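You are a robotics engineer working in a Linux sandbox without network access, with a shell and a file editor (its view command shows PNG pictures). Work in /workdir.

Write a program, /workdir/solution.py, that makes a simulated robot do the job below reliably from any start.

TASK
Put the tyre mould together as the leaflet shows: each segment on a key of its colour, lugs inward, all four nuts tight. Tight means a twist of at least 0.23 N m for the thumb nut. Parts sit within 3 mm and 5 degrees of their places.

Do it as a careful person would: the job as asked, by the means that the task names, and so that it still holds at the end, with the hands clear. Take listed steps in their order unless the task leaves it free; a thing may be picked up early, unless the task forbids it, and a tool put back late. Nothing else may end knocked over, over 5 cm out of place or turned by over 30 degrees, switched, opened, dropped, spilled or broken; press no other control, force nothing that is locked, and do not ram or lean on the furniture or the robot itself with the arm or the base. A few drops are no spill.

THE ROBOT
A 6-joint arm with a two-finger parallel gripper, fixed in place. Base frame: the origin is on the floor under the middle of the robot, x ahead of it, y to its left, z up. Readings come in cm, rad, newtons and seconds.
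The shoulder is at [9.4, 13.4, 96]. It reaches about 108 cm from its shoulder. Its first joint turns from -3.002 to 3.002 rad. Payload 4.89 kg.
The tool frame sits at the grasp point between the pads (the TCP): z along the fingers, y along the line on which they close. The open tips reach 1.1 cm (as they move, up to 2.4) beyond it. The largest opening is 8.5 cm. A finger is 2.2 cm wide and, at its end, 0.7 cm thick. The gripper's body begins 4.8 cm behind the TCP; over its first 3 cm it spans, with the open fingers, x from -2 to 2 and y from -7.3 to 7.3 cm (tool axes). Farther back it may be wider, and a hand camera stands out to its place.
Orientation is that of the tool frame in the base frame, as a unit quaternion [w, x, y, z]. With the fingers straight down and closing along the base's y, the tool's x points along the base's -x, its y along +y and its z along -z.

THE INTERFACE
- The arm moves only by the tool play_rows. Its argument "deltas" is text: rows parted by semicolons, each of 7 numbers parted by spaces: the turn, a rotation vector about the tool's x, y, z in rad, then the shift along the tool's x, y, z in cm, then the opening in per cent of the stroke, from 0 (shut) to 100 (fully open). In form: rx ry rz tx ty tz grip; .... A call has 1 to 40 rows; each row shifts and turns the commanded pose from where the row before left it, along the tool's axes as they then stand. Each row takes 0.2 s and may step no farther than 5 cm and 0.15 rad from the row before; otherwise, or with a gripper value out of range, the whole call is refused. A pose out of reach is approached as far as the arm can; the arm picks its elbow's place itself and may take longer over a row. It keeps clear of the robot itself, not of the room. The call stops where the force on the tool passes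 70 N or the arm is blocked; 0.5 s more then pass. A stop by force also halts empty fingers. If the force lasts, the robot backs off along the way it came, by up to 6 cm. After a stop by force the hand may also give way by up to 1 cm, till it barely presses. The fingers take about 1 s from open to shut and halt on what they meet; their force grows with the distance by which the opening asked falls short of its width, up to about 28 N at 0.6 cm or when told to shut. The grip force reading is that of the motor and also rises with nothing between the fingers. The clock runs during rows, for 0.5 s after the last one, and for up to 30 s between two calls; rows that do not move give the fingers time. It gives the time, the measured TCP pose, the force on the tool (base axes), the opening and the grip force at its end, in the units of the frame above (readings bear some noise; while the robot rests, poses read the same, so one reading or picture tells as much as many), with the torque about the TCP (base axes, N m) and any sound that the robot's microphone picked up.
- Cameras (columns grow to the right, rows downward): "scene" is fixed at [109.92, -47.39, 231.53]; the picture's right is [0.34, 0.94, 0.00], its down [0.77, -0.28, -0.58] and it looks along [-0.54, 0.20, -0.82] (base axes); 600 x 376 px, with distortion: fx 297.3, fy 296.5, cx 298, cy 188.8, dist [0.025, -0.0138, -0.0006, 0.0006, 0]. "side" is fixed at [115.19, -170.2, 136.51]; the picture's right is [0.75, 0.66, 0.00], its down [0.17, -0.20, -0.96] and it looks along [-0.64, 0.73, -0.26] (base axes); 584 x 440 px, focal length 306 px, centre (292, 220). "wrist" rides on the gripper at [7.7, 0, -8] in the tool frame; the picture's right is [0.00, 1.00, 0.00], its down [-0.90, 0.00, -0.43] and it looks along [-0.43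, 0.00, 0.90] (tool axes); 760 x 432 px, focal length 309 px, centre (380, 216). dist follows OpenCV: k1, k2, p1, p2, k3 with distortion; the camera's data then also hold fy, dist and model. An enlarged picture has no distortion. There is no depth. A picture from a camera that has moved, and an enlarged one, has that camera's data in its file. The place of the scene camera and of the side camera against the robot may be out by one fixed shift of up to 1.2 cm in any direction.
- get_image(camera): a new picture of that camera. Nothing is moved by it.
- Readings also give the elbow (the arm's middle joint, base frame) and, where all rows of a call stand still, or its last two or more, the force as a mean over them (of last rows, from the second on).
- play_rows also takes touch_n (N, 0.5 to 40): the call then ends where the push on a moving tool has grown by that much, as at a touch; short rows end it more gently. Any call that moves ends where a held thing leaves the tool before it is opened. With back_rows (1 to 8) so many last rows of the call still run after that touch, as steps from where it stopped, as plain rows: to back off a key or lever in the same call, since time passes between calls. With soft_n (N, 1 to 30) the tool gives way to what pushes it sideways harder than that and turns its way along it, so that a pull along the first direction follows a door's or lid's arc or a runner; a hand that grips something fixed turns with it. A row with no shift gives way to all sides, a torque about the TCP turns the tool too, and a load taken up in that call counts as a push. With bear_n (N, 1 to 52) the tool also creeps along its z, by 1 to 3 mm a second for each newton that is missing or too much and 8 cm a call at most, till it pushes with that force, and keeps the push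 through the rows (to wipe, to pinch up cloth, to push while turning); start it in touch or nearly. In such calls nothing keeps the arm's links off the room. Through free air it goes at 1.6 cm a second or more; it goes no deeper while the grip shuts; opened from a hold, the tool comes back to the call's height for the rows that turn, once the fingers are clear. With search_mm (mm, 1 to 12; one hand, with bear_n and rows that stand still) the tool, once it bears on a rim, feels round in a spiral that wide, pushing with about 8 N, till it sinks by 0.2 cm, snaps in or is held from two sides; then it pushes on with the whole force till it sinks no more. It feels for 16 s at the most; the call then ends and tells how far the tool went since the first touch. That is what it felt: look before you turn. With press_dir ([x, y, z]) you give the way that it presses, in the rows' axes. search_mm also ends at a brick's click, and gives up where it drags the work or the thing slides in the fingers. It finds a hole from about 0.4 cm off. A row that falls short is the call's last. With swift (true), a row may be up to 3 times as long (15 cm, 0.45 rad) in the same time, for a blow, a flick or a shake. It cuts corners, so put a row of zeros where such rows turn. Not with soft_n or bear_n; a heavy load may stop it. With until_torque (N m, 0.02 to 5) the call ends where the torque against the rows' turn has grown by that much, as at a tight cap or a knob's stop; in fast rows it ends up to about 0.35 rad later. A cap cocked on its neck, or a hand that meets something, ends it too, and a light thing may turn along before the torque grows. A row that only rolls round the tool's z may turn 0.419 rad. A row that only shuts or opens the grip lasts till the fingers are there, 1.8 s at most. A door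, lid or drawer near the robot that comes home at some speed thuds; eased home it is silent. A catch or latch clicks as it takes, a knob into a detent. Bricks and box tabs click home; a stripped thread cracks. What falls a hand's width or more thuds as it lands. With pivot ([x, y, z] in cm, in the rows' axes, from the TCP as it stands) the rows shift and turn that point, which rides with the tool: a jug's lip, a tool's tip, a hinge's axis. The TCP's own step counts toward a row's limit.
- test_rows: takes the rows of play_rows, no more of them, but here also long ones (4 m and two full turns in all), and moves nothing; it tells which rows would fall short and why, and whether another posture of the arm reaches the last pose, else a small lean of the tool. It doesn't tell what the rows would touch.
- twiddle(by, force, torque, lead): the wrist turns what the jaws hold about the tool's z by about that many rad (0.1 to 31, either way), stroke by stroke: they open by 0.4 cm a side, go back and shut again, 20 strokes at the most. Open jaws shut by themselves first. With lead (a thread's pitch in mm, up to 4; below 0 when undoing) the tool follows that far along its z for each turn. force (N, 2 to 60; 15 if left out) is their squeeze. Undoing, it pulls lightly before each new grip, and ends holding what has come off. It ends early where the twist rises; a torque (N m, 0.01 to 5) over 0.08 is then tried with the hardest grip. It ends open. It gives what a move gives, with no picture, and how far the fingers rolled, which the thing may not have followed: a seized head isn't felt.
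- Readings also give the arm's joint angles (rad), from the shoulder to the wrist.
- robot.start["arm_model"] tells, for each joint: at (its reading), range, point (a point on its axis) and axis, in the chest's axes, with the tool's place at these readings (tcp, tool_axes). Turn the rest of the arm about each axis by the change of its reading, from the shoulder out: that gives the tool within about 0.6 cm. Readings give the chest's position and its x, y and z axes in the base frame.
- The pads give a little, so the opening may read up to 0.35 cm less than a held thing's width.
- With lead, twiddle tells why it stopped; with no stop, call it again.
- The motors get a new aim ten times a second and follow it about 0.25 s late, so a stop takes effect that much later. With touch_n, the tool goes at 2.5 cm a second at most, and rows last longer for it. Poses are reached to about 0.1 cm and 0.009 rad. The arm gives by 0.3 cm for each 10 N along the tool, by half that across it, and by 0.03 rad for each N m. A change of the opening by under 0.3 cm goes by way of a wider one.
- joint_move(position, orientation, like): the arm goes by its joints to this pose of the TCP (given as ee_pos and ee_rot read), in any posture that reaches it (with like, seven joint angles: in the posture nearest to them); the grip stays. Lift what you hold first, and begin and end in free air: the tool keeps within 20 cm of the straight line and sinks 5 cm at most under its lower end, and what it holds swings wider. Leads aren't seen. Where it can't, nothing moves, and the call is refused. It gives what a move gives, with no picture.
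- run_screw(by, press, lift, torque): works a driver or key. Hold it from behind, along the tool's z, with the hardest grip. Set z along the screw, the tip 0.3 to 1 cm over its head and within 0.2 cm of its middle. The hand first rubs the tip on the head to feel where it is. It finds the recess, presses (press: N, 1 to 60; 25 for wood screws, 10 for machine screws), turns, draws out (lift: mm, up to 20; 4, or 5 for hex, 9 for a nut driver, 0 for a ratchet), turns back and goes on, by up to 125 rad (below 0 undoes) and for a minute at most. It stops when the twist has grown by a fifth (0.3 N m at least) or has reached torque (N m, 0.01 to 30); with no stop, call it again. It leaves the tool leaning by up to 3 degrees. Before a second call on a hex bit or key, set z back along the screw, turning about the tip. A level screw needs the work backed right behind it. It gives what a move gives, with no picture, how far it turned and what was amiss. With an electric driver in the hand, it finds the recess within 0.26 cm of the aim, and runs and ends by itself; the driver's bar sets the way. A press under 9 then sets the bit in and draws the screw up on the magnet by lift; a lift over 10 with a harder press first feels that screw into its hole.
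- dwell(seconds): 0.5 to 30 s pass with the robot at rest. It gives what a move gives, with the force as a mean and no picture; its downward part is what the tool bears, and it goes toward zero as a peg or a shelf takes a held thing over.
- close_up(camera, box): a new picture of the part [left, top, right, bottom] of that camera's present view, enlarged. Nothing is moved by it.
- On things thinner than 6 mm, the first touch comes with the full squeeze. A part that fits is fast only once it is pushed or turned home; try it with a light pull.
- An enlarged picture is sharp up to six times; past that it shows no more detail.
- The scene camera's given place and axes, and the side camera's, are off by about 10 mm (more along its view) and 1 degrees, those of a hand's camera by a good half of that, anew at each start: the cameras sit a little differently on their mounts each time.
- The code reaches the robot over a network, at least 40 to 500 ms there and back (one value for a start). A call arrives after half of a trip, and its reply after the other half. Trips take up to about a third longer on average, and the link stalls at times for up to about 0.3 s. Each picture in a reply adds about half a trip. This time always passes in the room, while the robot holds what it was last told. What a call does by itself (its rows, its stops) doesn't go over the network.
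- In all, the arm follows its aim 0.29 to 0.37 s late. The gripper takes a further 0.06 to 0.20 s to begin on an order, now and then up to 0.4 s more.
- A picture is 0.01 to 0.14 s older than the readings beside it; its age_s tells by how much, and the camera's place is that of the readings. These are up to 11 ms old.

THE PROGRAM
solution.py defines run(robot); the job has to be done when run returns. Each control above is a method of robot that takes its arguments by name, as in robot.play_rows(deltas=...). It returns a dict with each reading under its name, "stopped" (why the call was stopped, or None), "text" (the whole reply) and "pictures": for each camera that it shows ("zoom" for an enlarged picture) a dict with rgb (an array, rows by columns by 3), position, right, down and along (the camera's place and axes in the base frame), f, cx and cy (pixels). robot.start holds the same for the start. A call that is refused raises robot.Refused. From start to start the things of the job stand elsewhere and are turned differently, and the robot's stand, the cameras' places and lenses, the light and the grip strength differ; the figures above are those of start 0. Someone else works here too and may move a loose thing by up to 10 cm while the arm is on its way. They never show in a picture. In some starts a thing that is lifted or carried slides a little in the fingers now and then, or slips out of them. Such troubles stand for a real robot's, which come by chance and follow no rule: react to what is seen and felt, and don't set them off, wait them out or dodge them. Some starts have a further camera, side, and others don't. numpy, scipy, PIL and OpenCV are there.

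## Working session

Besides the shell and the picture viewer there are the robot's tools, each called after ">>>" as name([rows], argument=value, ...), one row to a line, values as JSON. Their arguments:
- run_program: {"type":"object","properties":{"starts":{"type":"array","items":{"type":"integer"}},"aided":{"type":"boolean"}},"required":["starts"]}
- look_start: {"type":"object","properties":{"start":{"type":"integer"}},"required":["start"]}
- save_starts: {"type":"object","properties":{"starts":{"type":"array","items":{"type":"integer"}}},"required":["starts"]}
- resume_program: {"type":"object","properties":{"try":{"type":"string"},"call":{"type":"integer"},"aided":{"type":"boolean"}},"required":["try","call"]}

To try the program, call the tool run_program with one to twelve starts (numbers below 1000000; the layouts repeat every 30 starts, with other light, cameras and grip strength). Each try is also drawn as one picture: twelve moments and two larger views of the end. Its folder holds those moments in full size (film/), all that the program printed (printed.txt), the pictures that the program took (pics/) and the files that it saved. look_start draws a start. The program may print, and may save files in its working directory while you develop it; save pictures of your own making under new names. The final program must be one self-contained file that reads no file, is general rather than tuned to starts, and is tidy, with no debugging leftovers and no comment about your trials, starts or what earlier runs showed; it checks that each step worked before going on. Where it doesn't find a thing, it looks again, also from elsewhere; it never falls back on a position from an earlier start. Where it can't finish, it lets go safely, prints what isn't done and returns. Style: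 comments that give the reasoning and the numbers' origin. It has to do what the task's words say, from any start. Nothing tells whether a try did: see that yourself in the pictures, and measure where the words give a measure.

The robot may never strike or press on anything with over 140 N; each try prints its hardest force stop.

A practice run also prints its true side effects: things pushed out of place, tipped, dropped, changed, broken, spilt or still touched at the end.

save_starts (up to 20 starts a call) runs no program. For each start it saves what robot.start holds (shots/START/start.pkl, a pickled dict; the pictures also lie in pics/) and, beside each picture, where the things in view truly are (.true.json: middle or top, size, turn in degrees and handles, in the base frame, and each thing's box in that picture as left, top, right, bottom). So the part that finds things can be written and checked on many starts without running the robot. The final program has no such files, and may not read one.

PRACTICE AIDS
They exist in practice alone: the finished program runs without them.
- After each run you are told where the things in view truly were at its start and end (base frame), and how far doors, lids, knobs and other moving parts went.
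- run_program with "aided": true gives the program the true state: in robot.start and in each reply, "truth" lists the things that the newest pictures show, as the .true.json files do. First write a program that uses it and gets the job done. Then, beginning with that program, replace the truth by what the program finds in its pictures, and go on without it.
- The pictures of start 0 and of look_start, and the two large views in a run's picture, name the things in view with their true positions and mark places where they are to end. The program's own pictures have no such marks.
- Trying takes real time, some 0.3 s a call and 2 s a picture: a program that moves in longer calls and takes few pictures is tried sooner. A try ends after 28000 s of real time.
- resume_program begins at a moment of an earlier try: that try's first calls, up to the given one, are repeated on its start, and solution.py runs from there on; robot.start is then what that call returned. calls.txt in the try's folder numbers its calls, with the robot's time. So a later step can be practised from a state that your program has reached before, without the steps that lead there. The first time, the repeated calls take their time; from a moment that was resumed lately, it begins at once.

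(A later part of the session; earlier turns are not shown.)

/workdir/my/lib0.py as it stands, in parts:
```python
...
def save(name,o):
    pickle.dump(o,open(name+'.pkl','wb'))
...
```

```bash
cd /workdir; sed -n 1311,1600p solution.py
```

```text
# ----------------------------------------------------------------------------------------
STUD_TOP = 7.0  # over the bed
PEG_TOP, PART_TOP = 2.1, 5.2  # over the bench: a board's pegs, and a segment that stands on a board
BLOCKED = 40  # a plan that costs more than this runs into something
RELEASE = 0.7  # how much wider the fingers open to let go
Plan = namedtuple("Plan", "cost thing grasp part opening goal")
NO_PLAN = Plan(np.inf, *[None] * 5)


def cheapest(plans):
    return min(plans, key=lambda plan: plan.cost, default=NO_PLAN)


def way_out(tool):
    """The direction nearest to upward in which the pads slide along what is between them."""
    return unit(Z - tool[2, 1] * tool[:3, 1])


class Hand:
    """Picks parts up, carries them and puts them down."""

    def __init__(self, robot):
        self.robot, self.arm = robot, Arm(robot)
        self.eyes = Eyes(robot, self.arm)
        self.held = None  # the part in the hand, with its pose in the tool's frame
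        self.origin = None  # where it was picked up
        self.failed_grasps = []

    def hand_cost(self, relief, tool, width, opening):
        if tool[2, 2] > -0.3 or not (self.arm.reaches(tool) and self.arm.reaches(shifted(tool, 12 * Z))):
            return np.inf
        posture = self.arm.posture(tool)
        # The wrist's housings have a radius of 6 cm and must pass over the parts.
        if posture.lowest < self.eyes.bench + 13:
            return np.inf
        lean = max(np.arccos(-tool[2, 2].clip(-1, 1)) - np.pi / 4, 0)
        return relief.crowding(apply(tool, hand_points(width, opening))) + 0.15 * abs(posture.last) + 6 * lean

    def pick_options(self, relief, thing, grasp):
        for part in equivalents(thing.solid, thing.T):
            tool = part @ grasp.tool
            failures = sum(norm(tool[:3, 3] - T[:3, 3]) < 1.5 and abs(tool[:3, 1] @ T[:3, 1]) > 0.9
                           and tool[:3, 2] @ T[:3, 2] > 0.98 for T in self.failed_grasps)
            for spare, extra in ((1.5, 0), (0.7, 2.5)):
                opening = min(grasp.width + spare, STROKE)
                cost = grasp.cost + extra + min(7 * failures, 21) + self.hand_cost(relief, tool, grasp.width, opening)
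                yield Plan(cost, thing, grasp, part, opening, None)

    def plan(self, thing, goals, final):
        """The grasp that leaves the hand most room, both where the part lies and at one of the goals."""
        relief, best = self.eyes.relief(without=thing), NO_PLAN
        for grasp in GRASPS[thing.solid]:
            if final and not grasp.final or grasp.cost > best.cost:
                continue
            pick = cheapest(self.pick_options(relief, thing, grasp))
            if pick.cost >= min(best.cost, 2 * BLOCKED):
                continue
            turned_to = self.arm.lean_and_yaw(pick.part @ grasp.tool)[3]
            for goal in goals:
                tool = goal @ grasp.tool
                cost = pick.cost + self.hand_cost(relief, tool, grasp.width, grasp.width + RELEASE)
                if cost < best.cost:
                    cost += 0.15 * abs(self.arm.lean_and_yaw(tool)[3] - turned_to) + 0.03 * norm(goal[:3, 3] - thing.position)
                    best = cheapest([best, pick._replace(cost=cost, goal=goal)])
        return best

    def check(self, stopped):
        if stopped and self.held and "left the tool" in stopped:
            # The hand has gone on for about half a second since the part fell.
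            name, where, self.held = self.held.solid.name, apply(self.arm.pose, self.held.position), None
            back = (self.origin - where) * (1, 1, 0)
            raise Trouble("the %s slipped out" % name, where + unit(back) * min(norm(back), 7))
        if stopped:
            raise Trouble(stopped, self.arm.pose[:3, 3])

    def headroom(self):
        """For each point of the held part, the room to leave under it: it may sag by 1 cm and tip by 0.15 rad."""
        return 2.0 + 0.15 * norm(self.held.cloud)

    def crossing(self, relief, route, low=False):
        """A route from here, raised until the hand and what it holds pass clear over the relief.

        It also clears a part that someone has moved into the way; a low one only just clears the boards' pegs."""
        points = hand_points(0, np.ceil(max(self.arm.gap, self.arm.reading["finger_gap"])))
        room = np.ones(len(points))
        if self.held:
            points, room = np.vstack([points, self.held.cloud]), np.append(room, self.headroom())
        margin, unmapped, room = (2, PEG_TOP, 0.6) if low else (4, PART_TOP, room)
        level = -np.inf
        for T in [self.arm.aim] + self.arm.path(route, 0.8 if low else 1.5):
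            there = apply(T, points)
            floor = np.maximum(relief.under(there, margin)[:, 2], self.eyes.bench + unmapped)
            level = max(level, T[2, 3] + (floor + room - there[:, 2]).max())
        return [raised(T, level) for T in (self.arm.aim, *route)]

    def carry(self, *goals):
        """Parts go at 15 cm/s: the ring hangs from one side, with little grip to spare for jolts."""
        pace = 0.63 if self.held else 1.0
        self.check(self.arm.move(*goals, step=4.8 * pace, turn=0.145 * pace, eased=bool(self.held)))

    def travel(self, goal):
        """Up, across and down, high enough to miss a part that someone has moved into the way."""
        for route in self.arm.routes(goal):
            goals = self.crossing(self.eyes.relief(), route) + [goal]
            if self.arm.can_follow(goals):
                return self.carry(*goals)
        raise Trouble("the arm finds no way there")

    def feel_to(self, goal, force):
        """Moves to a pose unless something pushes back. Returns by how much the hand fell short."""
        way = unit(goal[:3, 3] - self.arm.aim[:3, 3])
        stopped = self.arm.move(goal, step=0.5, touch_n=force)
        short = goal[:3, 3] - self.arm.pose[:3, 3]
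        if stopped and "as was asked" not in stopped:
            self.check(stopped)
        return short @ way if stopped else 0.0

    def rise(self, by, way=Z):
        self.carry(shifted(self.arm.aim, by * way))

    def inspect(self, thing):
        """Measures a loose part from close by, and strikes it off if it isn't there."""
        view = self.eyes.look(thing.position, 1.25 * thing.solid.radius + 1)
        T, score = measure([view], thing.solid, thing.T, (0.5, 0.5, 0.05, 0.005, 0.005, 0.2), (0.7, 0.7, 0.3, 0.15, 0.15, 0.3))
        judged = judge([view], thing.solid, T, 0.05)
        if score < 0.28 or judged < 0.22:
            self.eyes.loose.remove(thing)
            self.eyes.ghosts.append(thing)
            raise Trouble("the %s is not where it was" % thing.solid.name, thing.position)
        thing.T = T

    def pick_up(self, plan):
        thing, grasp = plan.thing, plan.grasp
        self.arm.gap = plan.opening
        spin, up = inv(thing.T) @ plan.part, way_out(plan.part @ grasp.tool)
        # From 7 cm back along the fingers the part is in the middle of the picture.
        tool = plan.part @ grasp.tool
        self.failed_grasps.append(tool)
        self.travel(shifted(tool, 4 * Z - 3 * tool[:3, 2]))
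        self.inspect(thing)
        tool = thing.T @ spin @ grasp.tool
        self.check(self.arm.settle(shifted(tool, 2.5 * up), up))
        if self.feel_to(tool, 6) > 0.35:
            raise Trouble("the fingers met something", thing.position)
        in_hand = inv(self.arm.pose) @ thing.T @ spin
        gap = self.arm.grip(0)
        if not -0.5 < gap - grasp.width < 0.3:
            self.arm.grip(plan.opening)
            raise Trouble("the fingers did not close on the %s" % thing.solid.name, thing.position)
        self.eyes.loose.remove(thing)
        self.origin = thing.position
        # Shutting the fingers has drawn the part to the middle between them, and square to the pads.
        ideal = inv(grasp.tool)
        self.held = Thing(thing.solid, shifted(ideal, (in_hand[:3, 3] - ideal[:3, 3]) * [1, 0, 1]))
        self.check(self.arm.move(shifted(self.arm.aim, 1.5 * Z), step=0.7))
        self.failed_grasps.pop()
        if self.eyes.from_edge(self.origin) < SAFE_INSIDE - 2:
            self.bring_inward()

    def bring_inward(self):
        """Takes a part away from the bench's edge before it goes any higher, by the way that best trades height for distance."""
        relief, start, inward = self.eyes.relief(), self.arm.aim, azimuth(self.eyes.frame[:3, 0])
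        shifts = [length * heading(np.array(inward + turn)) for length in (2, 4, 6, 8, 10) for turn in (0, -0.5, 0.5, -1, 1)]
        routes = [self.crossing(relief, [shifted(start, shift)], low=True) for shift in shifts]
        costs = [route[0][2, 3] - 0.6 * self.eyes.from_edge(self.origin + shift) + 0.05 * norm(shift)
                 for shift, route in zip(shifts, routes)]
        route = routes[np.argmin(costs)]
        if self.arm.can_follow(route):
            self.carry(*route)

    def check_hold(self):
        """Measures how the part sits in the fingers; it may have slid."""
        solid, tool = self.held.solid, self.arm.pose
        expected = tool @ self.held.T
        view = self.eyes.look(expected[:3, 3], 1.1 * solid.radius + 0.6)
        turn = 0.005 if solid in (LOWER, CORE, BUSH, NUT) else 0.05
        T, score = measure([view], solid, expected, (0.15, 0.1, 0.05, turn, turn, turn), (0.5, 0.2, 0.5, 0.1, 0.2, 0.1), tool[:3, :3])
        change = inv(tool) @ T @ inv(self.held.T)
        # A fit far from what was expected may be a chance likeness, so it has to show more of the part's edges.
        far = norm(T[:3, 3] - expected[:3, 3]) > 0.4 or norm(rotvec(change[:3, :3])) > 0.1
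        if score < (0.42 if far else 0.22):
            raise Trouble("the %s has slid in the fingers" % solid.name, tool[:3, 3])
        self.held.T = inv(tool) @ T

    def let_go(self):
        self.held = None
        self.arm.grip(self.arm.reading["finger_gap"] + RELEASE)

    def resting_poses(self, thing, rotations):
        return [pose(spot - (thing.solid.cloud @ R[2]).min() * Z, R)
                for spot in self.eyes.free_spots(thing) for R in rotations]

    def put_down(self, goal, doubt=0.0):
        """Sets the held part on the bench by touch; it may hang higher or lower than thought by 'doubt'."""
        solid, tool = self.held.solid, goal @ inv(self.held.T)
        self.travel(shifted(tool, (2.5 + doubt) * Z))
        self.feel_to(shifted(tool, (-0.8 - doubt) * Z), 4)
        thing = Thing(solid, shifted(goal, (self.arm.pose @ self.held.T - goal)[:3, 3] * [1, 1, 0]))
        self.let_go()
        self.eyes.loose.append(thing)
        self.rise(5, way_out(tool))

    def fit_for_righting(self, thing, goals):
        """Of some poses on its side, those where a hand that leans by 45 degrees gets at a part best."""
        relief = self.eyes.relief(without=thing)
        grasps = [grasp for grasp in GRASPS[thing.solid] if np.isclose(grasp.tool[2, 2], -np.sqrt(0.5))][::3]
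        costs = [cheapest(option for grasp in grasps for option in self.pick_options(relief, Thing(thing.solid, T), grasp)).cost
                 for T in goals]
        return [T for T, cost in zip(goals, costs) if cost < min(costs) + 1]

    def set_aside(self, thing):
        """Moves a part to a free spot: upright, or else on its side or its head, from where further holds can right it."""
        for up in (Z, X, -X, -Z):
            goals = self.resting_poses(thing, [rot(angle * Z) @ resting_on(up) for angle in ANY_HEADING[::2]])
            plan = self.plan(thing, goals if up[2] else self.fit_for_righting(thing, goals), False)
            if plan.cost < BLOCKED:
                self.pick_up(plan)
                self.travel(shifted(plan.goal @ plan.grasp.tool, 5 * Z))
                self.check_hold()
                self.put_down(plan.goal)
                return True
        return False

    def empty(self):
        """Puts down whatever is in the fingers, and takes the hand up out of the way."""
        if self.held and self.arm.reading["finger_gap"] > 0.5:
            thing = Thing(self.held.solid, self.arm.pose @ self.held.T)
            relief = self.eyes.relief()
            width = round(self.arm.reading["finger_gap"], 1)
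            goals = self.resting_poses(thing, [rot(angle * Z) @ thing.T[:3, :3] for angle in ANY_HEADING[::3]])
            goal = min(goals, key=lambda T: self.hand_cost(relief, T @ inv(self.held.T), width, width + RELEASE))
            self.put_down(goal, 3.0)
            return goal[:3, 3]
        if self.held:
            self.let_go()
        self.rise(max(self.eyes.bed.position[2] + STUD_TOP + 6 - self.arm.aim[2, 3], 0))
        return None


# ----------------------------------------------------------------------------------------
# The job
# ----------------------------------------------------------------------------------------
def seat(angle, radius, height):
    """A part's place in the bed's frame, whose origin is the middle of its top face."""
    return pose(radius * heading(np.array(angle)) + height * Z, rot(angle * Z))


# The ring is let go on top of the segments, because a finger is inside it. Its free side begins to fall first, so that
# starts higher, by 0.043 rad, and the held side starts 0.15 cm outward, clear of the segments' chamfer.
RING_RELEASE = pose((0.15, 0, 4.65), rot(0.043 * Y))
# The leaflet's steps: the part, its places, the height at which its underside meets what guides it, and the pose,
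# against its place, in which the hand lets go of it: of a nut where the thread begins.
Step = namedtuple("Step", "solid places entry release", defaults=[pose()])
STEPS = (Step(LOWER, [seat(0, 0, 1.1)], 4.0),
         Step(COARSE, [seat(a, 7.55, 2.2) for a in QUARTERS], 0.7),
         Step(FINE, [seat(a + np.pi / 4, 7.55, 2.2) for a in QUARTERS], 4.4),
         Step(CORE, [seat(0, 0, 3.3)], 4.0),
         Step(RING, [seat(0, 0, 1.2)], 4.8, RING_RELEASE),
         Step(BUSH, [seat(a + np.pi / 4, 11.4, 2.2) for a in QUARTERS], STUD_TOP),
         Step(UPPER, [seat(0, 0, 5.7)], STUD_TOP),
         Step(NUT, [seat(a + np.pi / 4, 11.4, 6.0) for a in QUARTERS], STUD_TOP, pose(0.8 * Z)))
# Poses against its place from which a part is looked for: a nut may not be run down yet, and the ring may hang on
# the segments, level, or cocked with one side on the bed.
GUESSES = {NUT: [pose(), pose(0.6 * Z)],
           RING: [pose(lift * Z) for lift in np.arange(0, 4.5, 0.7)]
           + [pose(11 * angle * Z, rot(angle * axis)) for angle in (0.11, 0.19) for axis in unit(KEYS * (1, 1, 0))]}
PITCH = 1.25  # mm, of the studs' M8 thread
NUT_FLAT, NUT_OPENING = np.pi / 6, 4.1  # a nut's head has twelve sides and is 2.8 cm wide
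# N m. The first is just over the 0.23 asked for, and has to be felt. The second is a margin: a weak grip slips before it.
TIGHT, FIRM = 0.24, 0.35
SEGMENTS = (COARSE, FINE)


class Job(Hand):
    def __init__(self, robot):
        super().__init__(robot)
        # The nuts are run down crosswise from 0.6 cm up, and then all tried again, as one may ease another.
        self.to_tighten = [(STEPS[-1].places[k], lift) for lift in (0.6, 0) for k in (0, 2, 1, 3)]

    def open_places(self, step):
        return [place for place in step.places if not any(
            solid is step.solid and norm(place[:3, 3] - taken[:3, 3]) < 1 for solid, taken in self.eyes.fitted)]

    def open_step(self):
        return next((step for step in STEPS if self.open_places(step)), None)

    def insert(self, step, place):
        """Takes the held part down onto its pin, key or stud. 'place' is where to let go, in the bed's frame."""
        solid = step.solid
        underside = place[2, 3] - solid.middle[2]
```

```bash
cd /workdir; sed -n 1601,1840p solution.py
```

```text
        def tool(lift, outward=0.0):
            return shifted(self.eyes.bed.T @ place @ pose(outward * X), lift * Z) @ inv(self.held.T)

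        # A segment comes down 0.35 cm too far out, where its wedge leaves 0.15 cm to each neighbour.
        outward = 0.35 if solid in SEGMENTS else 0.0
        self.travel(tool(STUD_TOP + self.headroom().max() - 1 - underside, outward))
        for attempt in range(6):
            self.check_hold()
            aside = 0.17 * heading(np.array(attempt * np.pi / 2)) * (attempt > 1)
            self.check(self.arm.settle(shifted(tool(step.entry + 0.4 - underside, outward), aside)))
            short = self.feel_to(shifted(tool(-0.2, outward), aside), 8 + 2 * attempt)
            if short < 0.45:
                break
            self.check(self.arm.move(tool(step.entry + 1.3 - underside, outward), step=1.0))
        else:
            raise Trouble("the %s did not go home" % solid.name, self.eyes.bed.position)
        if outward:
            self.rise(0.15)
            self.feel_to(shifted(self.arm.aim, tool(0, -0.1)[:3, 3] - tool(0, outward)[:3, 3]), 6)

    def sighting(self, views, solid, place):
        """The part that the pictures show at or near a place, or None, and whether it sits there as it should."""
        goal = self.eyes.bed.T @ place
        tight = (0.15, 0.05, 0.03, 0.01, 0.01, 0.01) if solid in SEGMENTS else (0.04, 0.04, 0.2, 0.01, 0.01, 0.01)
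        T, score = max((measure(views, solid, goal @ guess, tight, (0.4, 0.4, 0.5, 0.1, 0.1, 0.1), goal[:3, :3])
                        for guess in GUESSES.get(solid, [pose()])), key=lambda pair: pair[1])
        thing, error = Thing(solid, T, judge(views, solid, T, may_hide=True)), inv(goal) @ T
        if score < 0.3 or thing.score < 0.2:
            return None, False
        # The task allows 0.3 cm and 5 degrees; a nut stands higher until it is run down.
        angle = tilt(error) if solid.round else norm(rotvec(error[:3, :3]))
        return thing, norm(error[:2, 3]) < 0.3 and error[2, 3] < (1.1 if solid is NUT else 0.3) and angle < 0.08

    def look_at_mould(self):
        views = self.eyes.look_round(self.eyes.bed.position + 2 * Z)
        self.eyes.follow_bed(views)
        return [view.claim(self.eyes.mould) for view in views]

    def upright_hand(self, tip, gap, yaw):
        """Fingers down with their tips at a point, turned whichever way round suits the wrist better."""
        return min((pose(tip + fingertip(gap) * Z, hand(yaw + turn)) for turn in (0, np.pi)),
                   key=lambda T: abs(self.arm.posture(T).last))

    def between_studs(self, angle, leeway):
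        """The nearest heading from the bed's middle that is within 'leeway' of a red key's."""
        off = wrap(angle - azimuth(self.eyes.bed.T[:3, 0]), np.pi / 2)
        return angle - off + np.clip(off, -leeway, leeway)

    def press_ring(self, ring):
        """Presses the ring's high side with the shut fingers, whose flank passes 0.2 cm outside the segments."""
        bed, angle = self.eyes.bed.position, self.between_studs(azimuth(-ring.T[:3, 2]), 0.45)
        tool = self.upright_hand(bed + 10.1 * heading(angle), 0, angle)
        middle, slope = ring.position[2] + 1.2 - bed[2], 9.6 * tilt(ring.T)
        self.arm.grip(0)
        self.travel(shifted(tool, (middle + slope + 4) * Z))
        self.check(self.arm.settle(shifted(tool, (middle + slope + 1.5) * Z)))
        self.feel_to(shifted(tool, max(middle - slope - 0.7, 2.1) * Z), 18)

    def unwedge_ring(self, ring):
        """Pinches the ring's low side to the segment behind it and lifts both by 2 cm, which lets the high side fall."""
        bed, angle = self.eyes.bed.position, self.between_studs(azimuth(ring.T[:3, 2]), 0.2)
        # From the lugs to the ring's outside is 4.3 cm; the inner finger passes the core and stays over the lower plate.
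        tips = max(ring.position[2] - bed[2] - 10 * tilt(ring.T) - 0.4, 1.2)
        tool = self.upright_hand(bed + 8.15 * heading(angle) + tips * Z, 4.3, angle + np.pi / 2)
        self.arm.gap = 5.6
        self.travel(shifted(tool, 5 * Z))
        self.check(self.arm.settle(shifted(tool, 3.5 * Z)))
        if self.feel_to(tool, 6) < 0.5:
            self.arm.grip(0)
            self.check(self.arm.move(shifted(tool, 2 * Z), step=0.2))
            self.feel_to(shifted(tool, -0.3 * Z), 10)
            self.arm.grip(5.2)

    def seat_ring(self, place):
        """The ring slides home by itself unless it cocks. Past 6.5 degrees it wedges, and pressing would only add to that."""
        for _ in range(8):
            self.arm.gap = STROKE
            ring, sits = self.sighting(self.look_at_mould(), RING, place)
            if sits or not ring:
                return sits
            (self.unwedge_ring if tilt(ring.T) > 0.115 else self.press_ring)(ring)
            self.rise(8)
        return False

    def review(self, step):
        """After a mishap at the bed: which parts are in their places? Until the ring is on, a segment may be knocked off."""
        eyes, views = self.eyes, self.look_at_mould()
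        unsure = [(step.solid, place) for place in self.open_places(step)]
        if self.open_places(STEPS[4]):
            unsure = [pair for pair in eyes.fitted if pair[0] in SEGMENTS] + unsure
            eyes.fitted = [pair for pair in eyes.fitted if pair[0] not in SEGMENTS]
        for solid, place in unsure:
            thing, sits = self.sighting(views, solid, place) if eyes.missing(solid) else (None, False)
            if sits or thing and solid is RING and self.seat_ring(place):
                eyes.fitted.append((solid, place))
            elif thing and thing.score > 0.3 and solid is not RING:
                eyes.loose.append(thing)

    def install(self, step, plan):
        solid, place = step.solid, inv(self.eyes.bed.T) @ plan.goal
        self.pick_up(plan)
        self.insert(step, place)
        self.let_go()
        self.rise(7, way_out(self.arm.aim))
        place = place @ inv(step.release)
        if solid is RING:
            sits = self.seat_ring(place)
        else:
            view = self.eyes.look(apply(self.eyes.bed.T, place[:3, 3]), 1.2 * solid.radius + 1)
            sits = self.sighting([view.claim(self.eyes.mould)], solid, place)[1]
        if not sits:
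            raise Trouble("the %s is not in its place" % solid.name, self.eyes.bed.position)
        self.eyes.fitted.append((solid, place))

    def advance(self, step):
        """Fits one part, or else moves a part so that this becomes possible."""
        solid, bed, loose = step.solid, self.eyes.bed.T, self.eyes.loose
        # What has fallen on the bed goes first.
        strays = list(filter(self.eyes.over_bed, loose))
        things = [thing for thing in strays or loose if thing.solid is solid]
        if not things and not strays:
            raise Trouble("no %s was found" % solid.name)
        places = [bed @ place for place in self.open_places(step)]
        goals = [T @ step.release for place in places for T in equivalents(solid, place) if T[2, 2] > 0]
        if solid is UPPER:
            goals = [places[0] @ pose(R=rot(a * Z)) for a in QUARTERS]
        plans = [plan for plan in (self.plan(thing, goals, True) for thing in things) if plan.cost < BLOCKED]
        if plans:
            # Parts at the edge go last, when their way inward is freer.
            self.install(step, min(plans, key=lambda plan: plan.cost - 0.4 * self.eyes.from_edge(plan.thing.position)))
            return
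        things = things or strays
        gaps = {other: min(norm(other.cloud - thing.position).min() - thing.solid.radius for thing in things)
                for other in loose if other not in things}
        neighbours = sorted((other for other in gaps if gaps[other] < 5), key=gaps.get)
        if not any(map(self.set_aside, things + neighbours)):
            # It may have been mistaken for something else, so it has to be found anew.
            loose.remove(things[0])
            self.eyes.ghosts.append(things[0])
            raise Trouble("the hand finds no way to the %s" % things[0].solid.name, things[0].position)

    def wring(self, torque):
        """Grips the nut under the hand and turns it slowly, by up to two flats. True if the twist grew by 'torque'."""
        # Going back by whole flats makes room in the wrist and keeps the pads square on the nut.
        flats = np.round(self.arm.posture(self.arm.aim).last / NUT_FLAT) + 1
        self.check(self.arm.move(self.arm.aim @ pose(R=rot(-flats * NUT_FLAT * Z))))
        self.arm.grip(0)
        stopped = self.arm.move(self.arm.aim @ pose(R=rot(2 * NUT_FLAT * Z)), turn=0.03, until_torque=torque)
        self.arm.grip(NUT_OPENING)
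        return "torque grew" in (stopped or "")

    def run_down(self):
        """Spins the nut under the hand down its stud. True once it stands up to the twist asked for."""
        # A call turns it by about 17 rad, or 0.34 cm, so five are more than the thread is long.
        for _ in range(5):
            if self.wring(TIGHT):
                return True
            self.arm.reading = self.robot.twiddle(by=31, force=15, torque=TIGHT / 2, lead=PITCH)
            self.arm.aim = self.arm.pose
        return self.wring(TIGHT)

    def tighten(self, place, lift):
        """Turns a nut until the wrist feels the torque, and sees that it has come down on the plate."""
        tools = [T @ GRASPS[NUT][0].tool for T in equivalents(NUT, self.eyes.bed.T @ shifted(place, lift * Z))]
        tool = min(tools, key=lambda T: abs(self.arm.posture(T).last))
        self.arm.gap = NUT_OPENING
        self.travel(shifted(tool, 4 * Z))
        self.check(self.arm.settle(shifted(tool, 2 * Z)))
        tight = self.feel_to(tool, 6) < 0.35 and self.run_down()
        if tight:
            self.wring(FIRM)
        self.rise(7)
        goal = apply(self.eyes.bed.T, place[:3, 3])
        nut, sits = self.sighting([self.eyes.look(goal, 3).claim(self.eyes.mould)], NUT, place)
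        # A nut that has jammed where the thread begins stands 0.8 cm high.
        if not (tight and sits and nut.position[2] < goal[2] + 0.5):
            self.eyes.fitted = [(solid, T) for solid, T in self.eyes.fitted if solid is not NUT or norm((T - place)[:3, 3]) > 1]
            raise Trouble("a nut did not come tight", goal)

    def recover(self, where):
        """Frees the hand, and finds out where everything is now."""
        spot, step = self.empty(), self.open_step()
        self.arm.gap = STROKE
        if step and where is not None and norm((where - self.eyes.bed.position)[:2]) < 20:
            self.review(step)
            if self.eyes.complete() and spot is None and norm((where - self.eyes.bed.position)[:2]) < 1:
                return
        self.eyes.search(where if spot is None else spot, self.open_step() and self.open_step().solid)

    def begin(self):
        self.eyes.calibrate(self.eyes.find_bed())
        views = self.eyes.survey()
        self.eyes.map_bench(views)
        self.eyes.search(views=views)

    def work(self):
        """Takes step after step, until all is done, a part stays lost, or eight attempts in a row have brought it no nearer."""
        trouble, best, in_vain = None, 0, 0
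        while in_vain < 8 and self.eyes.fruitless < 2 and (self.open_step() or self.to_tighten):
            try:
                if self.eyes.allowed is None:
                    self.begin()
                elif trouble:
                    self.recover(getattr(trouble, "where", None))
                trouble = None
                if self.open_step():
                    self.advance(self.open_step())
                elif self.to_tighten:
                    # A nut that gives trouble waits at the end of the line.
                    self.to_tighten.append(self.to_tighten.pop(0))
                    self.tighten(*self.to_tighten[-1])
                    self.to_tighten.pop()
            except (Trouble, self.robot.Refused) as error:
                trouble = error
                print("Trouble:", trouble)
            progress = len(self.eyes.fitted) - len(self.to_tighten) + 8
            best, in_vain = max(best, progress), 0 if progress > best else in_vain + 1

    def finish(self):
        """Leaves the hand empty, open and well over the work, and tells how far the job has come."""
        for _ in range(3 if self.eyes.allowed is not None else 0):
            try:
                self.empty()
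                self.arm.grip(STROKE)
                self.rise(max(self.eyes.bench + 25 - self.arm.aim[2, 3], 0))
                break
            except (Trouble, self.robot.Refused) as trouble:
                print("Trouble:", trouble)
        undone = ["%d x %s" % (len(self.open_places(step)), step.solid.name) for step in STEPS if self.open_places(step)]
        if undone or self.to_tighten:
            print("Not done:", ", ".join(undone + ["tightening the nuts"]))
        else:
            print("The mould is together, and all four nuts are tight.")


def run(robot):
    job = Job(robot)
    job.work()
    job.finish()
```

```bash
cd /workdir; cp solution.py my/final_v1.py; cp -r src my/src_v6; grep -n -i -E "log\(|checkpoint|dbg|trial|start [0-9]|open\(|pickle|truth" solution.py | head; python3 -m pyflakes solution.py 2>&1 | head; awk 'length>135' solution.py | wc -l
```

```text
365:        key = (fineness, *np.round(np.append(unit(eye), np.log(norm(eye)) / 4) * fineness))
468:    logs = np.log(rgb + 10)
python3.13: No module named pyflakes
1
```

>>> run_program(starts=[100,101,102,103,104,105])

```text
start 100: the program ran to its end; ended at 1774 s after 802 calls; force stops 0; side effects: none; picture: runs/045_start100/film.png
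truly, at the start (base frame, cm): keyed bed middle [46.0, 31.8, 78.4], turned -45.0 degrees; lower sidewall plate middle [74.2, 11.6, 75.9], turned -45.0 degrees; bead core middle [19.1, 32.5, 75.6], turned 134.0 degrees; closing ring middle [74.2, 11.6, 76.0], turned -45.0 degrees; upper sidewall plate middle [29.0, 69.4, 76.4], turned 99.0 degrees; coarse tread segment middle [8.3, 58.6, 76.9], turned -58.0 degrees; fine tread segment middle [39.0, 12.0, 76.2], turned -14.0 degrees; coarse tread segment middle [17.7, 52.1, 77.0], turned -180.0 degrees; fine tread segment middle [68.4, -2.2, 77.0], turned -45.0 degrees; coarse tread segment middle [5.9, 49.2, 77.0], turned -54.0 degrees; fine tread segment middle [67.7, -15.3, 76.2], turned -36.0 degrees; coarse tread segment middle [16.0, 40.5, 77.0], turned 45.0 degrees; fine tread segment middle [74.3, -9.0, 76.2], turned -26.0 degrees; distance bush middle [63.6, 33.6, 76.2], turned -87.0 degrees; distance bush middle [32.4, 48.6, 77.0], turned -166.0 degrees; distance bush middle [30.2, 25.1, 76.2], turned 41.0 degrees
truly, at the end (base frame, cm): keyed bed middle [46.0, 31.8, 78.4], turned -45.0 degrees; lower sidewall plate middle [45.9, 31.8, 76.9], turned -38.0 degrees; bead core middle [46.0, 31.8, 79.1], turned 120.0 degrees; closing ring middle [45.9, 31.9, 77.0], turned -24.0 degrees; upper sidewall plate middle [46.0, 31.7, 81.5], turned 45.0 degrees; coarse tread segment middle [40.9, 36.9, 78.0], turned 45.0 degrees; fine tread segment middle [38.8, 31.8, 78.0], turned 90.0 degrees; coarse tread segment middle [40.9, 26.8, 78.0], turned 135.0 degrees; fine tread segment middle [53.1, 31.8, 78.0], turned -90.0 degrees; coarse tread segment middle [51.0, 26.8, 78.0], turned -135.0 degrees; fine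 tread segment middle [45.9, 24.7, 78.0], turned -180.0 degrees; coarse tread segment middle [51.0, 36.9, 78.0], turned -45.0 degrees; fine tread segment middle [46.0, 39.0, 78.0], turned 0.0 degrees; distance bush middle [57.4, 31.9, 78.0], turned -98.0 degrees; distance bush middle [46.0, 43.2, 78.0], turned -140.0 degrees; distance bush middle [34.5, 31.8, 78.0], turned 37.0 degrees
The mould is together, and all four nuts are tight.

start 101: the program ran to its end; ended at 2453 s after 1204 calls; force stops 0; side effects: none; picture: runs/045_start101/film.png
truly, at the start (base frame, cm): keyed bed middle [49.5, 42.4, 78.4], turned -45.0 degrees; lower sidewall plate middle [77.8, 22.2, 75.9], turned -45.0 degrees; bead core middle [36.1, 29.4, 75.1], turned 171.0 degrees; closing ring middle [77.8, 22.2, 76.0], turned -45.0 degrees; upper sidewall plate middle [29.2, 72.1, 76.7], turned -44.0 degrees; coarse tread segment middle [10.8, 69.6, 76.8], turned 116.0 degrees; fine tread segment middle [65.2, 15.2, 77.0], turned -45.0 degrees; coarse tread segment middle [44.0, 63.0, 77.0], turned 93.0 degrees; fine tread segment middle [71.9, 8.4, 77.0], turned -45.0 degrees; coarse tread segment middle [24.3, 48.4, 77.0], turned -153.0 degrees; fine tread segment middle [57.3, 15.1, 77.0], turned 117.0 degrees; coarse tread segment middle [22.3, 56.8, 77.0], turned -114.0 degrees; fine tread segment middle [76.8, -2.1, 76.2], turned 132.0 degrees; distance bush middle [61.3, 51.2, 76.2], turned 59.0 degrees; distance bush middle [56.8, 56.7, 76.2], turned -163.0 degrees; distance bush middle [35.8, 62.4, 77.0], turned -127.0 degrees
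truly, at the end (base frame, cm): keyed bed middle [49.5, 42.4, 78.4], turned -45.0 degrees; lower sidewall plate middle [49.5, 42.4, 76.9], turned -16.0 degrees; bead core middle [49.5, 42.5, 79.1], turned 173.0 degrees; closing ring middle [49.6, 42.4, 77.0], turned -26.0 degrees; upper sidewall plate middle [49.5, 42.4, 81.5], turned -135.0 degrees; coarse tread segment middle [44.4, 37.3, 78.0], turned 135.0 degrees; fine tread segment middle [56.7, 42.4, 78.0], turned -90.0 degrees; coarse tread segment middle [44.4, 47.5, 78.0], turned 45.0 degrees; fine tread segment middle [49.5, 49.6, 78.0], turned 0.0 degrees; coarse tread segment middle [54.6, 47.5, 78.0], turned -45.0 degrees; fine tread segment middle [42.3, 42.5, 78.0], turned 89.0 degrees; coarse tread segment middle [54.6, 37.4, 78.0], turned -135.0 degrees; fine tread segment middle [49.5, 35.2, 78.0], turned -179.0 degrees; distance bush middle [60.9, 42.4, 78.0], turned 38.0 degrees; distance bush middle [49.5, 53.8, 78.0], turned -128.0 degrees; distance bush middle [38.1, 42.4, 78.0], turned -161.0 degrees
Trouble: the thumb nut slipped out
Trouble: the fingers met something
Trouble: the fingers met something
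Trouble: the fingers met something
Trouble: the thumb nut slipped out
Trouble: the hand finds no way to the thumb nut
The mould is together, and all four nuts are tight.

start 102: the program ran to its end; ended at 1952 s after 802 calls; force stops 0; side effects: none; picture: runs/045_start102/film.png
truly, at the start (base frame, cm): keyed bed middle [47.2, 33.2, 78.4], turned -43.0 degrees; lower sidewall plate middle [74.2, 11.6, 75.9], turned -45.0 degrees; bead core middle [7.6, 46.0, 75.9], turned 60.0 degrees; closing ring middle [74.2, 11.6, 76.0], turned -45.0 degrees; upper sidewall plate middle [25.0, 65.2, 76.7], turned 41.0 degrees; coarse tread segment middle [3.0, 66.8, 76.2], turned -11.0 degrees; fine tread segment middle [56.2, 5.3, 77.0], turned 0.0 degrees; coarse tread segment middle [18.2, 40.7, 77.0], turned -115.0 degrees; fine tread segment middle [68.4, -2.2, 77.0], turned -45.0 degrees; coarse tread segment middle [34.1, 49.5, 77.0], turned 27.0 degrees; fine tread segment middle [80.3, -6.2, 76.2], turned -131.0 degrees; coarse tread segment middle [31.2, 39.3, 77.0], turned 53.0 degrees; fine tread segment middle [65.7, -11.6, 77.0], turned -85.0 degrees; distance bush middle [46.5, 55.7, 76.2], turned 50.0 degrees; distance bush middle [18.6, 50.6, 77.0], turned 156.0 degrees; distance bush middle [30.0, 27.3, 76.2], turned 177.0 degrees
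truly, at the end (base frame, cm): keyed bed middle [47.2, 33.2, 78.4], turned -43.0 degrees; lower sidewall plate middle [47.2, 33.2, 76.9], turned -43.0 degrees; bead core middle [47.2, 33.2, 79.1], turned 43.0 degrees; closing ring middle [47.2, 33.2, 77.0], turned -19.0 degrees; upper sidewall plate middle [47.2, 33.2, 81.5], turned -43.0 degrees; coarse tread segment middle [52.1, 38.5, 78.0], turned -43.0 degrees; fine tread segment middle [54.4, 33.5, 78.0], turned -88.0 degrees; coarse tread segment middle [52.5, 28.4, 78.0], turned -132.0 degrees; fine tread segment middle [46.9, 40.4, 78.0], turned 2.0 degrees; coarse tread segment middle [41.9, 38.1, 78.0], turned 47.0 degrees; fine tread segment middle [47.5, 26.1, 78.0], turned -177.0 degrees; coarse tread segment middle [42.3, 27.9, 78.0], turned 137.0 degrees; fine tread segment middle [40.0, 33.0, 78.0], turned 92.0 degrees; distance bush middle [46.7, 44.6, 78.0], turned 101.0 degrees; distance bush middle [35.8, 32.8, 78.0], turned 105.0 degrees; distance bush middle [58.6, 33.7, 78.0], turned 174.0 degrees
Trouble: the fine segment is not in its place
The mould is together, and all four nuts are tight.

start 103: the program ran to its end; ended at 2156 s after 856 calls; force stops 0; side effects: none; picture: runs/045_start103/film.png
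truly, at the start (base frame, cm): keyed bed middle [60.1, 38.9, 78.4], turned -45.0 degrees; lower sidewall plate middle [88.4, 18.7, 75.9], turned -45.0 degrees; bead core middle [34.1, 38.8, 75.6], turned 9.0 degrees; closing ring middle [88.4, 18.7, 76.0], turned -45.0 degrees; upper sidewall plate middle [37.9, 76.5, 76.4], turned -121.0 degrees; coarse tread segment middle [22.5, 66.7, 76.9], turned -50.0 degrees; fine tread segment middle [67.1, 7.0, 76.9], turned -156.0 degrees; coarse tread segment middle [45.6, 60.2, 77.0], turned 21.0 degrees; fine tread segment middle [75.1, 5.3, 77.0], turned -131.0 degrees; coarse tread segment middle [29.9, 54.0, 77.0], turned -36.0 degrees; fine tread segment middle [54.9, 19.5, 76.2], turned -1.0 degrees; coarse tread segment middle [47.4, 50.7, 77.1], turned -152.0 degrees; fine tread segment middle [79.2, -3.9, 77.0], turned -134.0 degrees; distance bush middle [66.4, 58.0, 76.2], turned -157.0 degrees; distance bush middle [48.7, 29.3, 76.2], turned -17.0 degrees; thumb nut middle [72.1, 23.1, 75.8], turned 10.0 degrees
truly, at the end (base frame, cm): keyed bed middle [60.1, 38.9, 78.4], turned -45.0 degrees; lower sidewall plate middle [60.1, 38.9, 76.9], turned -31.0 degrees; bead core middle [60.1, 38.9, 79.1], turned -4.0 degrees; closing ring middle [60.0, 38.9, 77.0], turned -23.0 degrees; upper sidewall plate middle [60.1, 39.0, 81.5], turned -135.0 degrees; coarse tread segment middle [55.0, 33.8, 78.0], turned 135.0 degrees; fine tread segment middle [67.3, 38.9, 78.0], turned -90.0 degrees; coarse tread segment middle [55.0, 44.0, 78.0], turned 45.0 degrees; fine tread segment middle [60.1, 31.7, 78.0], turned -180.0 degrees; coarse tread segment middle [65.2, 44.0, 78.0], turned -46.0 degrees; fine tread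 segment middle [60.1, 46.0, 78.0], turned 0.0 degrees; coarse tread segment middle [65.2, 33.8, 78.0], turned -135.0 degrees; fine tread segment middle [52.9, 38.9, 78.0], turned 90.0 degrees; distance bush middle [60.1, 50.3, 78.0], turned -128.0 degrees; distance bush middle [60.1, 27.5, 78.0], turned -129.0 degrees; distance bush middle [48.7, 38.9, 78.0], turned -16.0 degrees
Trouble: the fingers did not close on the coarse segment
Trouble: the fine segment is not in its place
The mould is together, and all four nuts are tight.

start 104: the program ran to its end; ended at 1908 s after 859 calls; force stops 0; side effects: none; picture: runs/045_start104/film.png
truly, at the start (base frame, cm): keyed bed middle [49.2, 48.1, 78.4], turned -43.0 degrees; lower sidewall plate middle [78.7, 29.8, 75.9], turned -46.0 degrees; bead core middle [8.6, 82.2, 75.1], turned -122.0 degrees; closing ring middle [78.7, 29.8, 76.0], turned -46.0 degrees; upper sidewall plate middle [30.7, 84.8, 76.6], turned 161.0 degrees; coarse tread segment middle [12.7, 68.1, 77.0], turned 44.0 degrees; fine tread segment middle [53.6, 27.3, 77.0], turned -42.0 degrees; coarse tread segment middle [39.9, 70.3, 77.0], turned -107.0 degrees; fine tread segment middle [72.7, 16.2, 77.0], turned -46.0 degrees; coarse tread segment middle [23.1, 67.7, 77.0], turned -110.0 degrees; fine tread segment middle [59.1, 15.5, 76.8], turned -160.0 degrees; coarse tread segment middle [13.5, 59.4, 76.8], turned -151.0 degrees; fine tread segment middle [70.4, 9.3, 77.0], turned 119.0 degrees; distance bush middle [63.4, 56.1, 76.2], turned -174.0 degrees; distance bush middle [42.0, 59.0, 75.8], turned -148.0 degrees; distance bush middle [25.5, 52.3, 77.0], turned 150.0 degrees
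truly, at the end (base frame, cm): keyed bed middle [49.2, 48.1, 78.4], turned -43.0 degrees; lower sidewall plate middle [49.2, 48.1, 76.9], turned -38.0 degrees; bead core middle [49.1, 48.1, 79.1], turned -153.0 degrees; closing ring middle [49.1, 48.0, 77.0], turned -36.0 degrees; upper sidewall plate middle [49.3, 48.0, 81.5], turned 137.0 degrees; coarse tread segment middle [43.9, 53.0, 78.0], turned 46.0 degrees; fine tread segment middle [48.9, 55.2, 78.0], turned 1.0 degrees; coarse tread segment middle [54.4, 43.2, 78.0], turned -133.0 degrees; fine tread segment middle [56.3, 48.3, 78.0], turned -88.0 degrees; coarse tread segment middle [54.1, 53.3, 78.0], turned -43.0 degrees; fine tread segment middle [42.0, 47.9, 78.0], turned 92.0 degrees; coarse tread segment middle [44.3, 42.9, 78.0], turned 137.0 degrees; fine tread segment middle [49.4, 41.0, 78.0], turned -178.0 degrees; distance bush middle [60.5, 48.4, 78.0], turned 165.0 degrees; distance bush middle [49.5, 36.7, 78.0], turned 85.0 degrees; distance bush middle [37.8, 47.7, 78.0], turned 100.0 degrees
Trouble: the fingers did not close on the coarse segment
Trouble: the thumb nut is not in its place
The mould is together, and all four nuts are tight.

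start 105: the program ran to its end; ended at 1783 s after 766 calls; force stops 0; side effects: none; picture: runs/045_start105/film.png
truly, at the start (base frame, cm): keyed bed middle [42.4, 42.4, 78.4], turned -45.0 degrees; lower sidewall plate middle [70.7, 22.2, 75.9], turned -45.0 degrees; bead core middle [22.5, 39.7, 75.5], turned -149.0 degrees; closing ring middle [70.7, 22.2, 76.0], turned -45.0 degrees; upper sidewall plate middle [22.1, 71.6, 76.7], turned -45.0 degrees; coarse tread segment middle [20.1, 50.2, 77.0], turned -18.0 degrees; fine tread segment middle [70.9, -0.4, 76.2], turned 84.0 degrees; coarse tread segment middle [-0.1, 71.9, 76.2], turned -64.0 degrees; fine tread segment middle [36.0, 23.4, 76.2], turned 125.0 degrees; coarse tread segment middle [7.4, 65.7, 77.0], turned -47.0 degrees; fine tread segment middle [51.3, 17.7, 77.0], turned 70.0 degrees; coarse tread segment middle [7.3, 54.0, 77.0], turned 103.0 degrees; fine tread segment middle [59.9, 2.0, 77.0], turned 154.0 degrees; distance bush middle [58.6, 51.3, 76.2], turned -171.0 degrees; distance bush middle [35.3, 78.7, 76.2], turned 138.0 degrees; distance bush middle [31.5, 30.6, 76.2], turned -101.0 degrees
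truly, at the end (base frame, cm): keyed bed middle [42.4, 42.4, 78.4], turned -45.0 degrees; lower sidewall plate middle [42.5, 42.4, 76.9], turned -16.0 degrees; bead core middle [42.4, 42.4, 79.1], turned -149.0 degrees; closing ring middle [42.4, 42.3, 77.0], turned -33.0 degrees; upper sidewall plate middle [42.3, 42.5, 81.5], turned -135.0 degrees; coarse tread segment middle [37.4, 47.5, 78.0], turned 45.0 degrees; fine tread segment middle [42.4, 35.2, 78.0], turned 180.0 degrees; coarse tread segment middle [47.5, 37.3, 78.0], turned -135.0 degrees; fine tread segment middle [42.4, 49.6, 78.0], turned 0.0 degrees; coarse tread segment middle [47.5, 47.5, 78.0], turned -45.0 degrees; fine tread segment middle [35.3, 42.4, 78.0], turned 90.0 degrees; coarse tread segment middle [37.3, 37.3, 78.0], turned 135.0 degrees; fine tread segment middle [49.6, 42.4, 78.0], turned -90.0 degrees; distance bush middle [53.8, 42.4, 78.0], turned 173.0 degrees; distance bush middle [42.4, 31.1, 78.0], turned 97.0 degrees; distance bush middle [42.5, 53.8, 78.0], turned 140.0 degrees
The mould is together, and all four nuts are tight.
```

```bash
cd /workdir; ls runs/045_start100 runs/045_start100/film; tail -5 runs/045_start100/calls.txt | cut -c1-250; python3 -c "
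from PIL import Image
print(Image.open('runs/045_start100/film.png').size)"
```

```text
runs/045_start100:
calls.txt
film
film.png
pics
printed.txt
solution.py

runs/045_start100/film:
00_0s.png
01_45s.png
02_101s.png
03_152s.png
04_247s.png
05_349s.png
06_543s.png
07_746s.png
08_919s.png
09_1187s.png
10_1578s.png
11_1774s.png
798 1769.7 s play_rows
799 1769.8 s close_up
800 1771.0 s play_rows
801 1772.8 s play_rows
802 1774.0 s play_rows
(1280, 1000)
```

View /workdir/runs/045_start101/film.png

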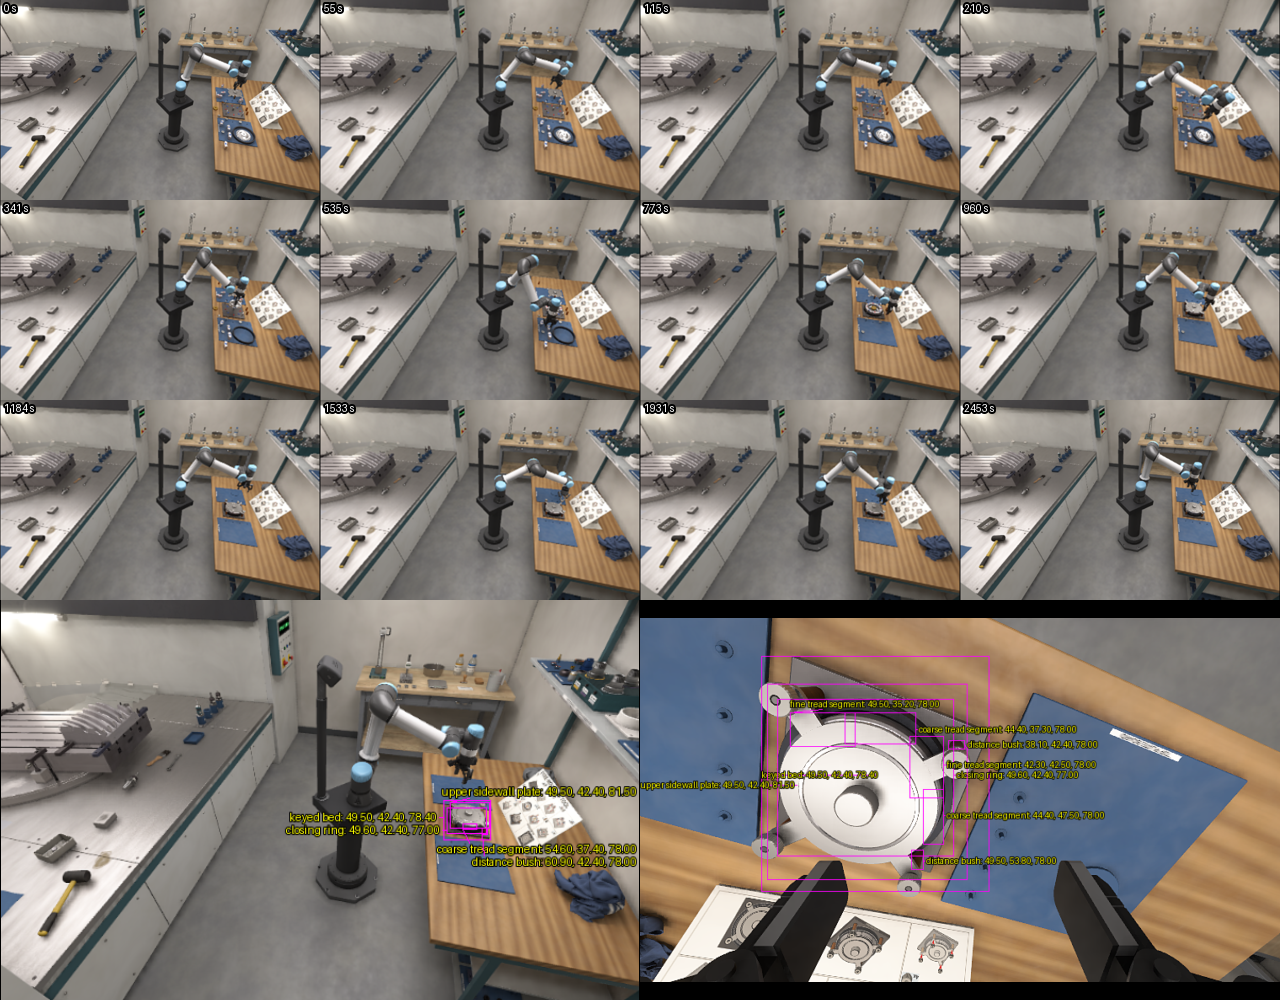

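```bash
cd /workdir; ls runs/045_start100/pics | tail -12; cat > my/ends.py <<'E'
import sys,glob
from PIL import Image,ImageDraw
runs=sorted(sum([glob.glob('/workdir/runs/%s_start*'%a) for a in sys.argv[1:]],[]))
W,H=304,173
M=Image.new('RGB',(W*5,H*len(runs)))
for i,r in enumerate(runs):
    ps=sorted(glob.glob(r+'/pics/*zoom*.png'),key=lambda p:int(p.split('/')[-1].split('_')[0]))[-4:]
    for j,p in enumerate(ps): M.paste(Image.open(p).convert('RGB').resize((W,H)),(W*j,H*i))
    M.paste(Image.open(r+'/film.png').convert('RGB').crop((640,617,1280,982)).resize((W,H)),(W*4,H*i))
    ImageDraw.Draw(M).text((3,H*i+3),r.split('/')[-1],fill='yellow')
M.save('/workdir/my/a.png')
E
python3 my/ends.py 045; for r in runs/045_*; do echo $r $(grep -c twiddle $r/calls.txt); done
```

```text
762_zoom.json
762_zoom.png
791_zoom.json
791_zoom.png
808_zoom.json
808_zoom.png
825_zoom.json
825_zoom.png
843_zoom.json
843_zoom.png
860_zoom.json
860_zoom.png
runs/045_start100 8
runs/045_start101 8
runs/045_start102 8
runs/045_start103 8
runs/045_start104 8
runs/045_start105 8
```

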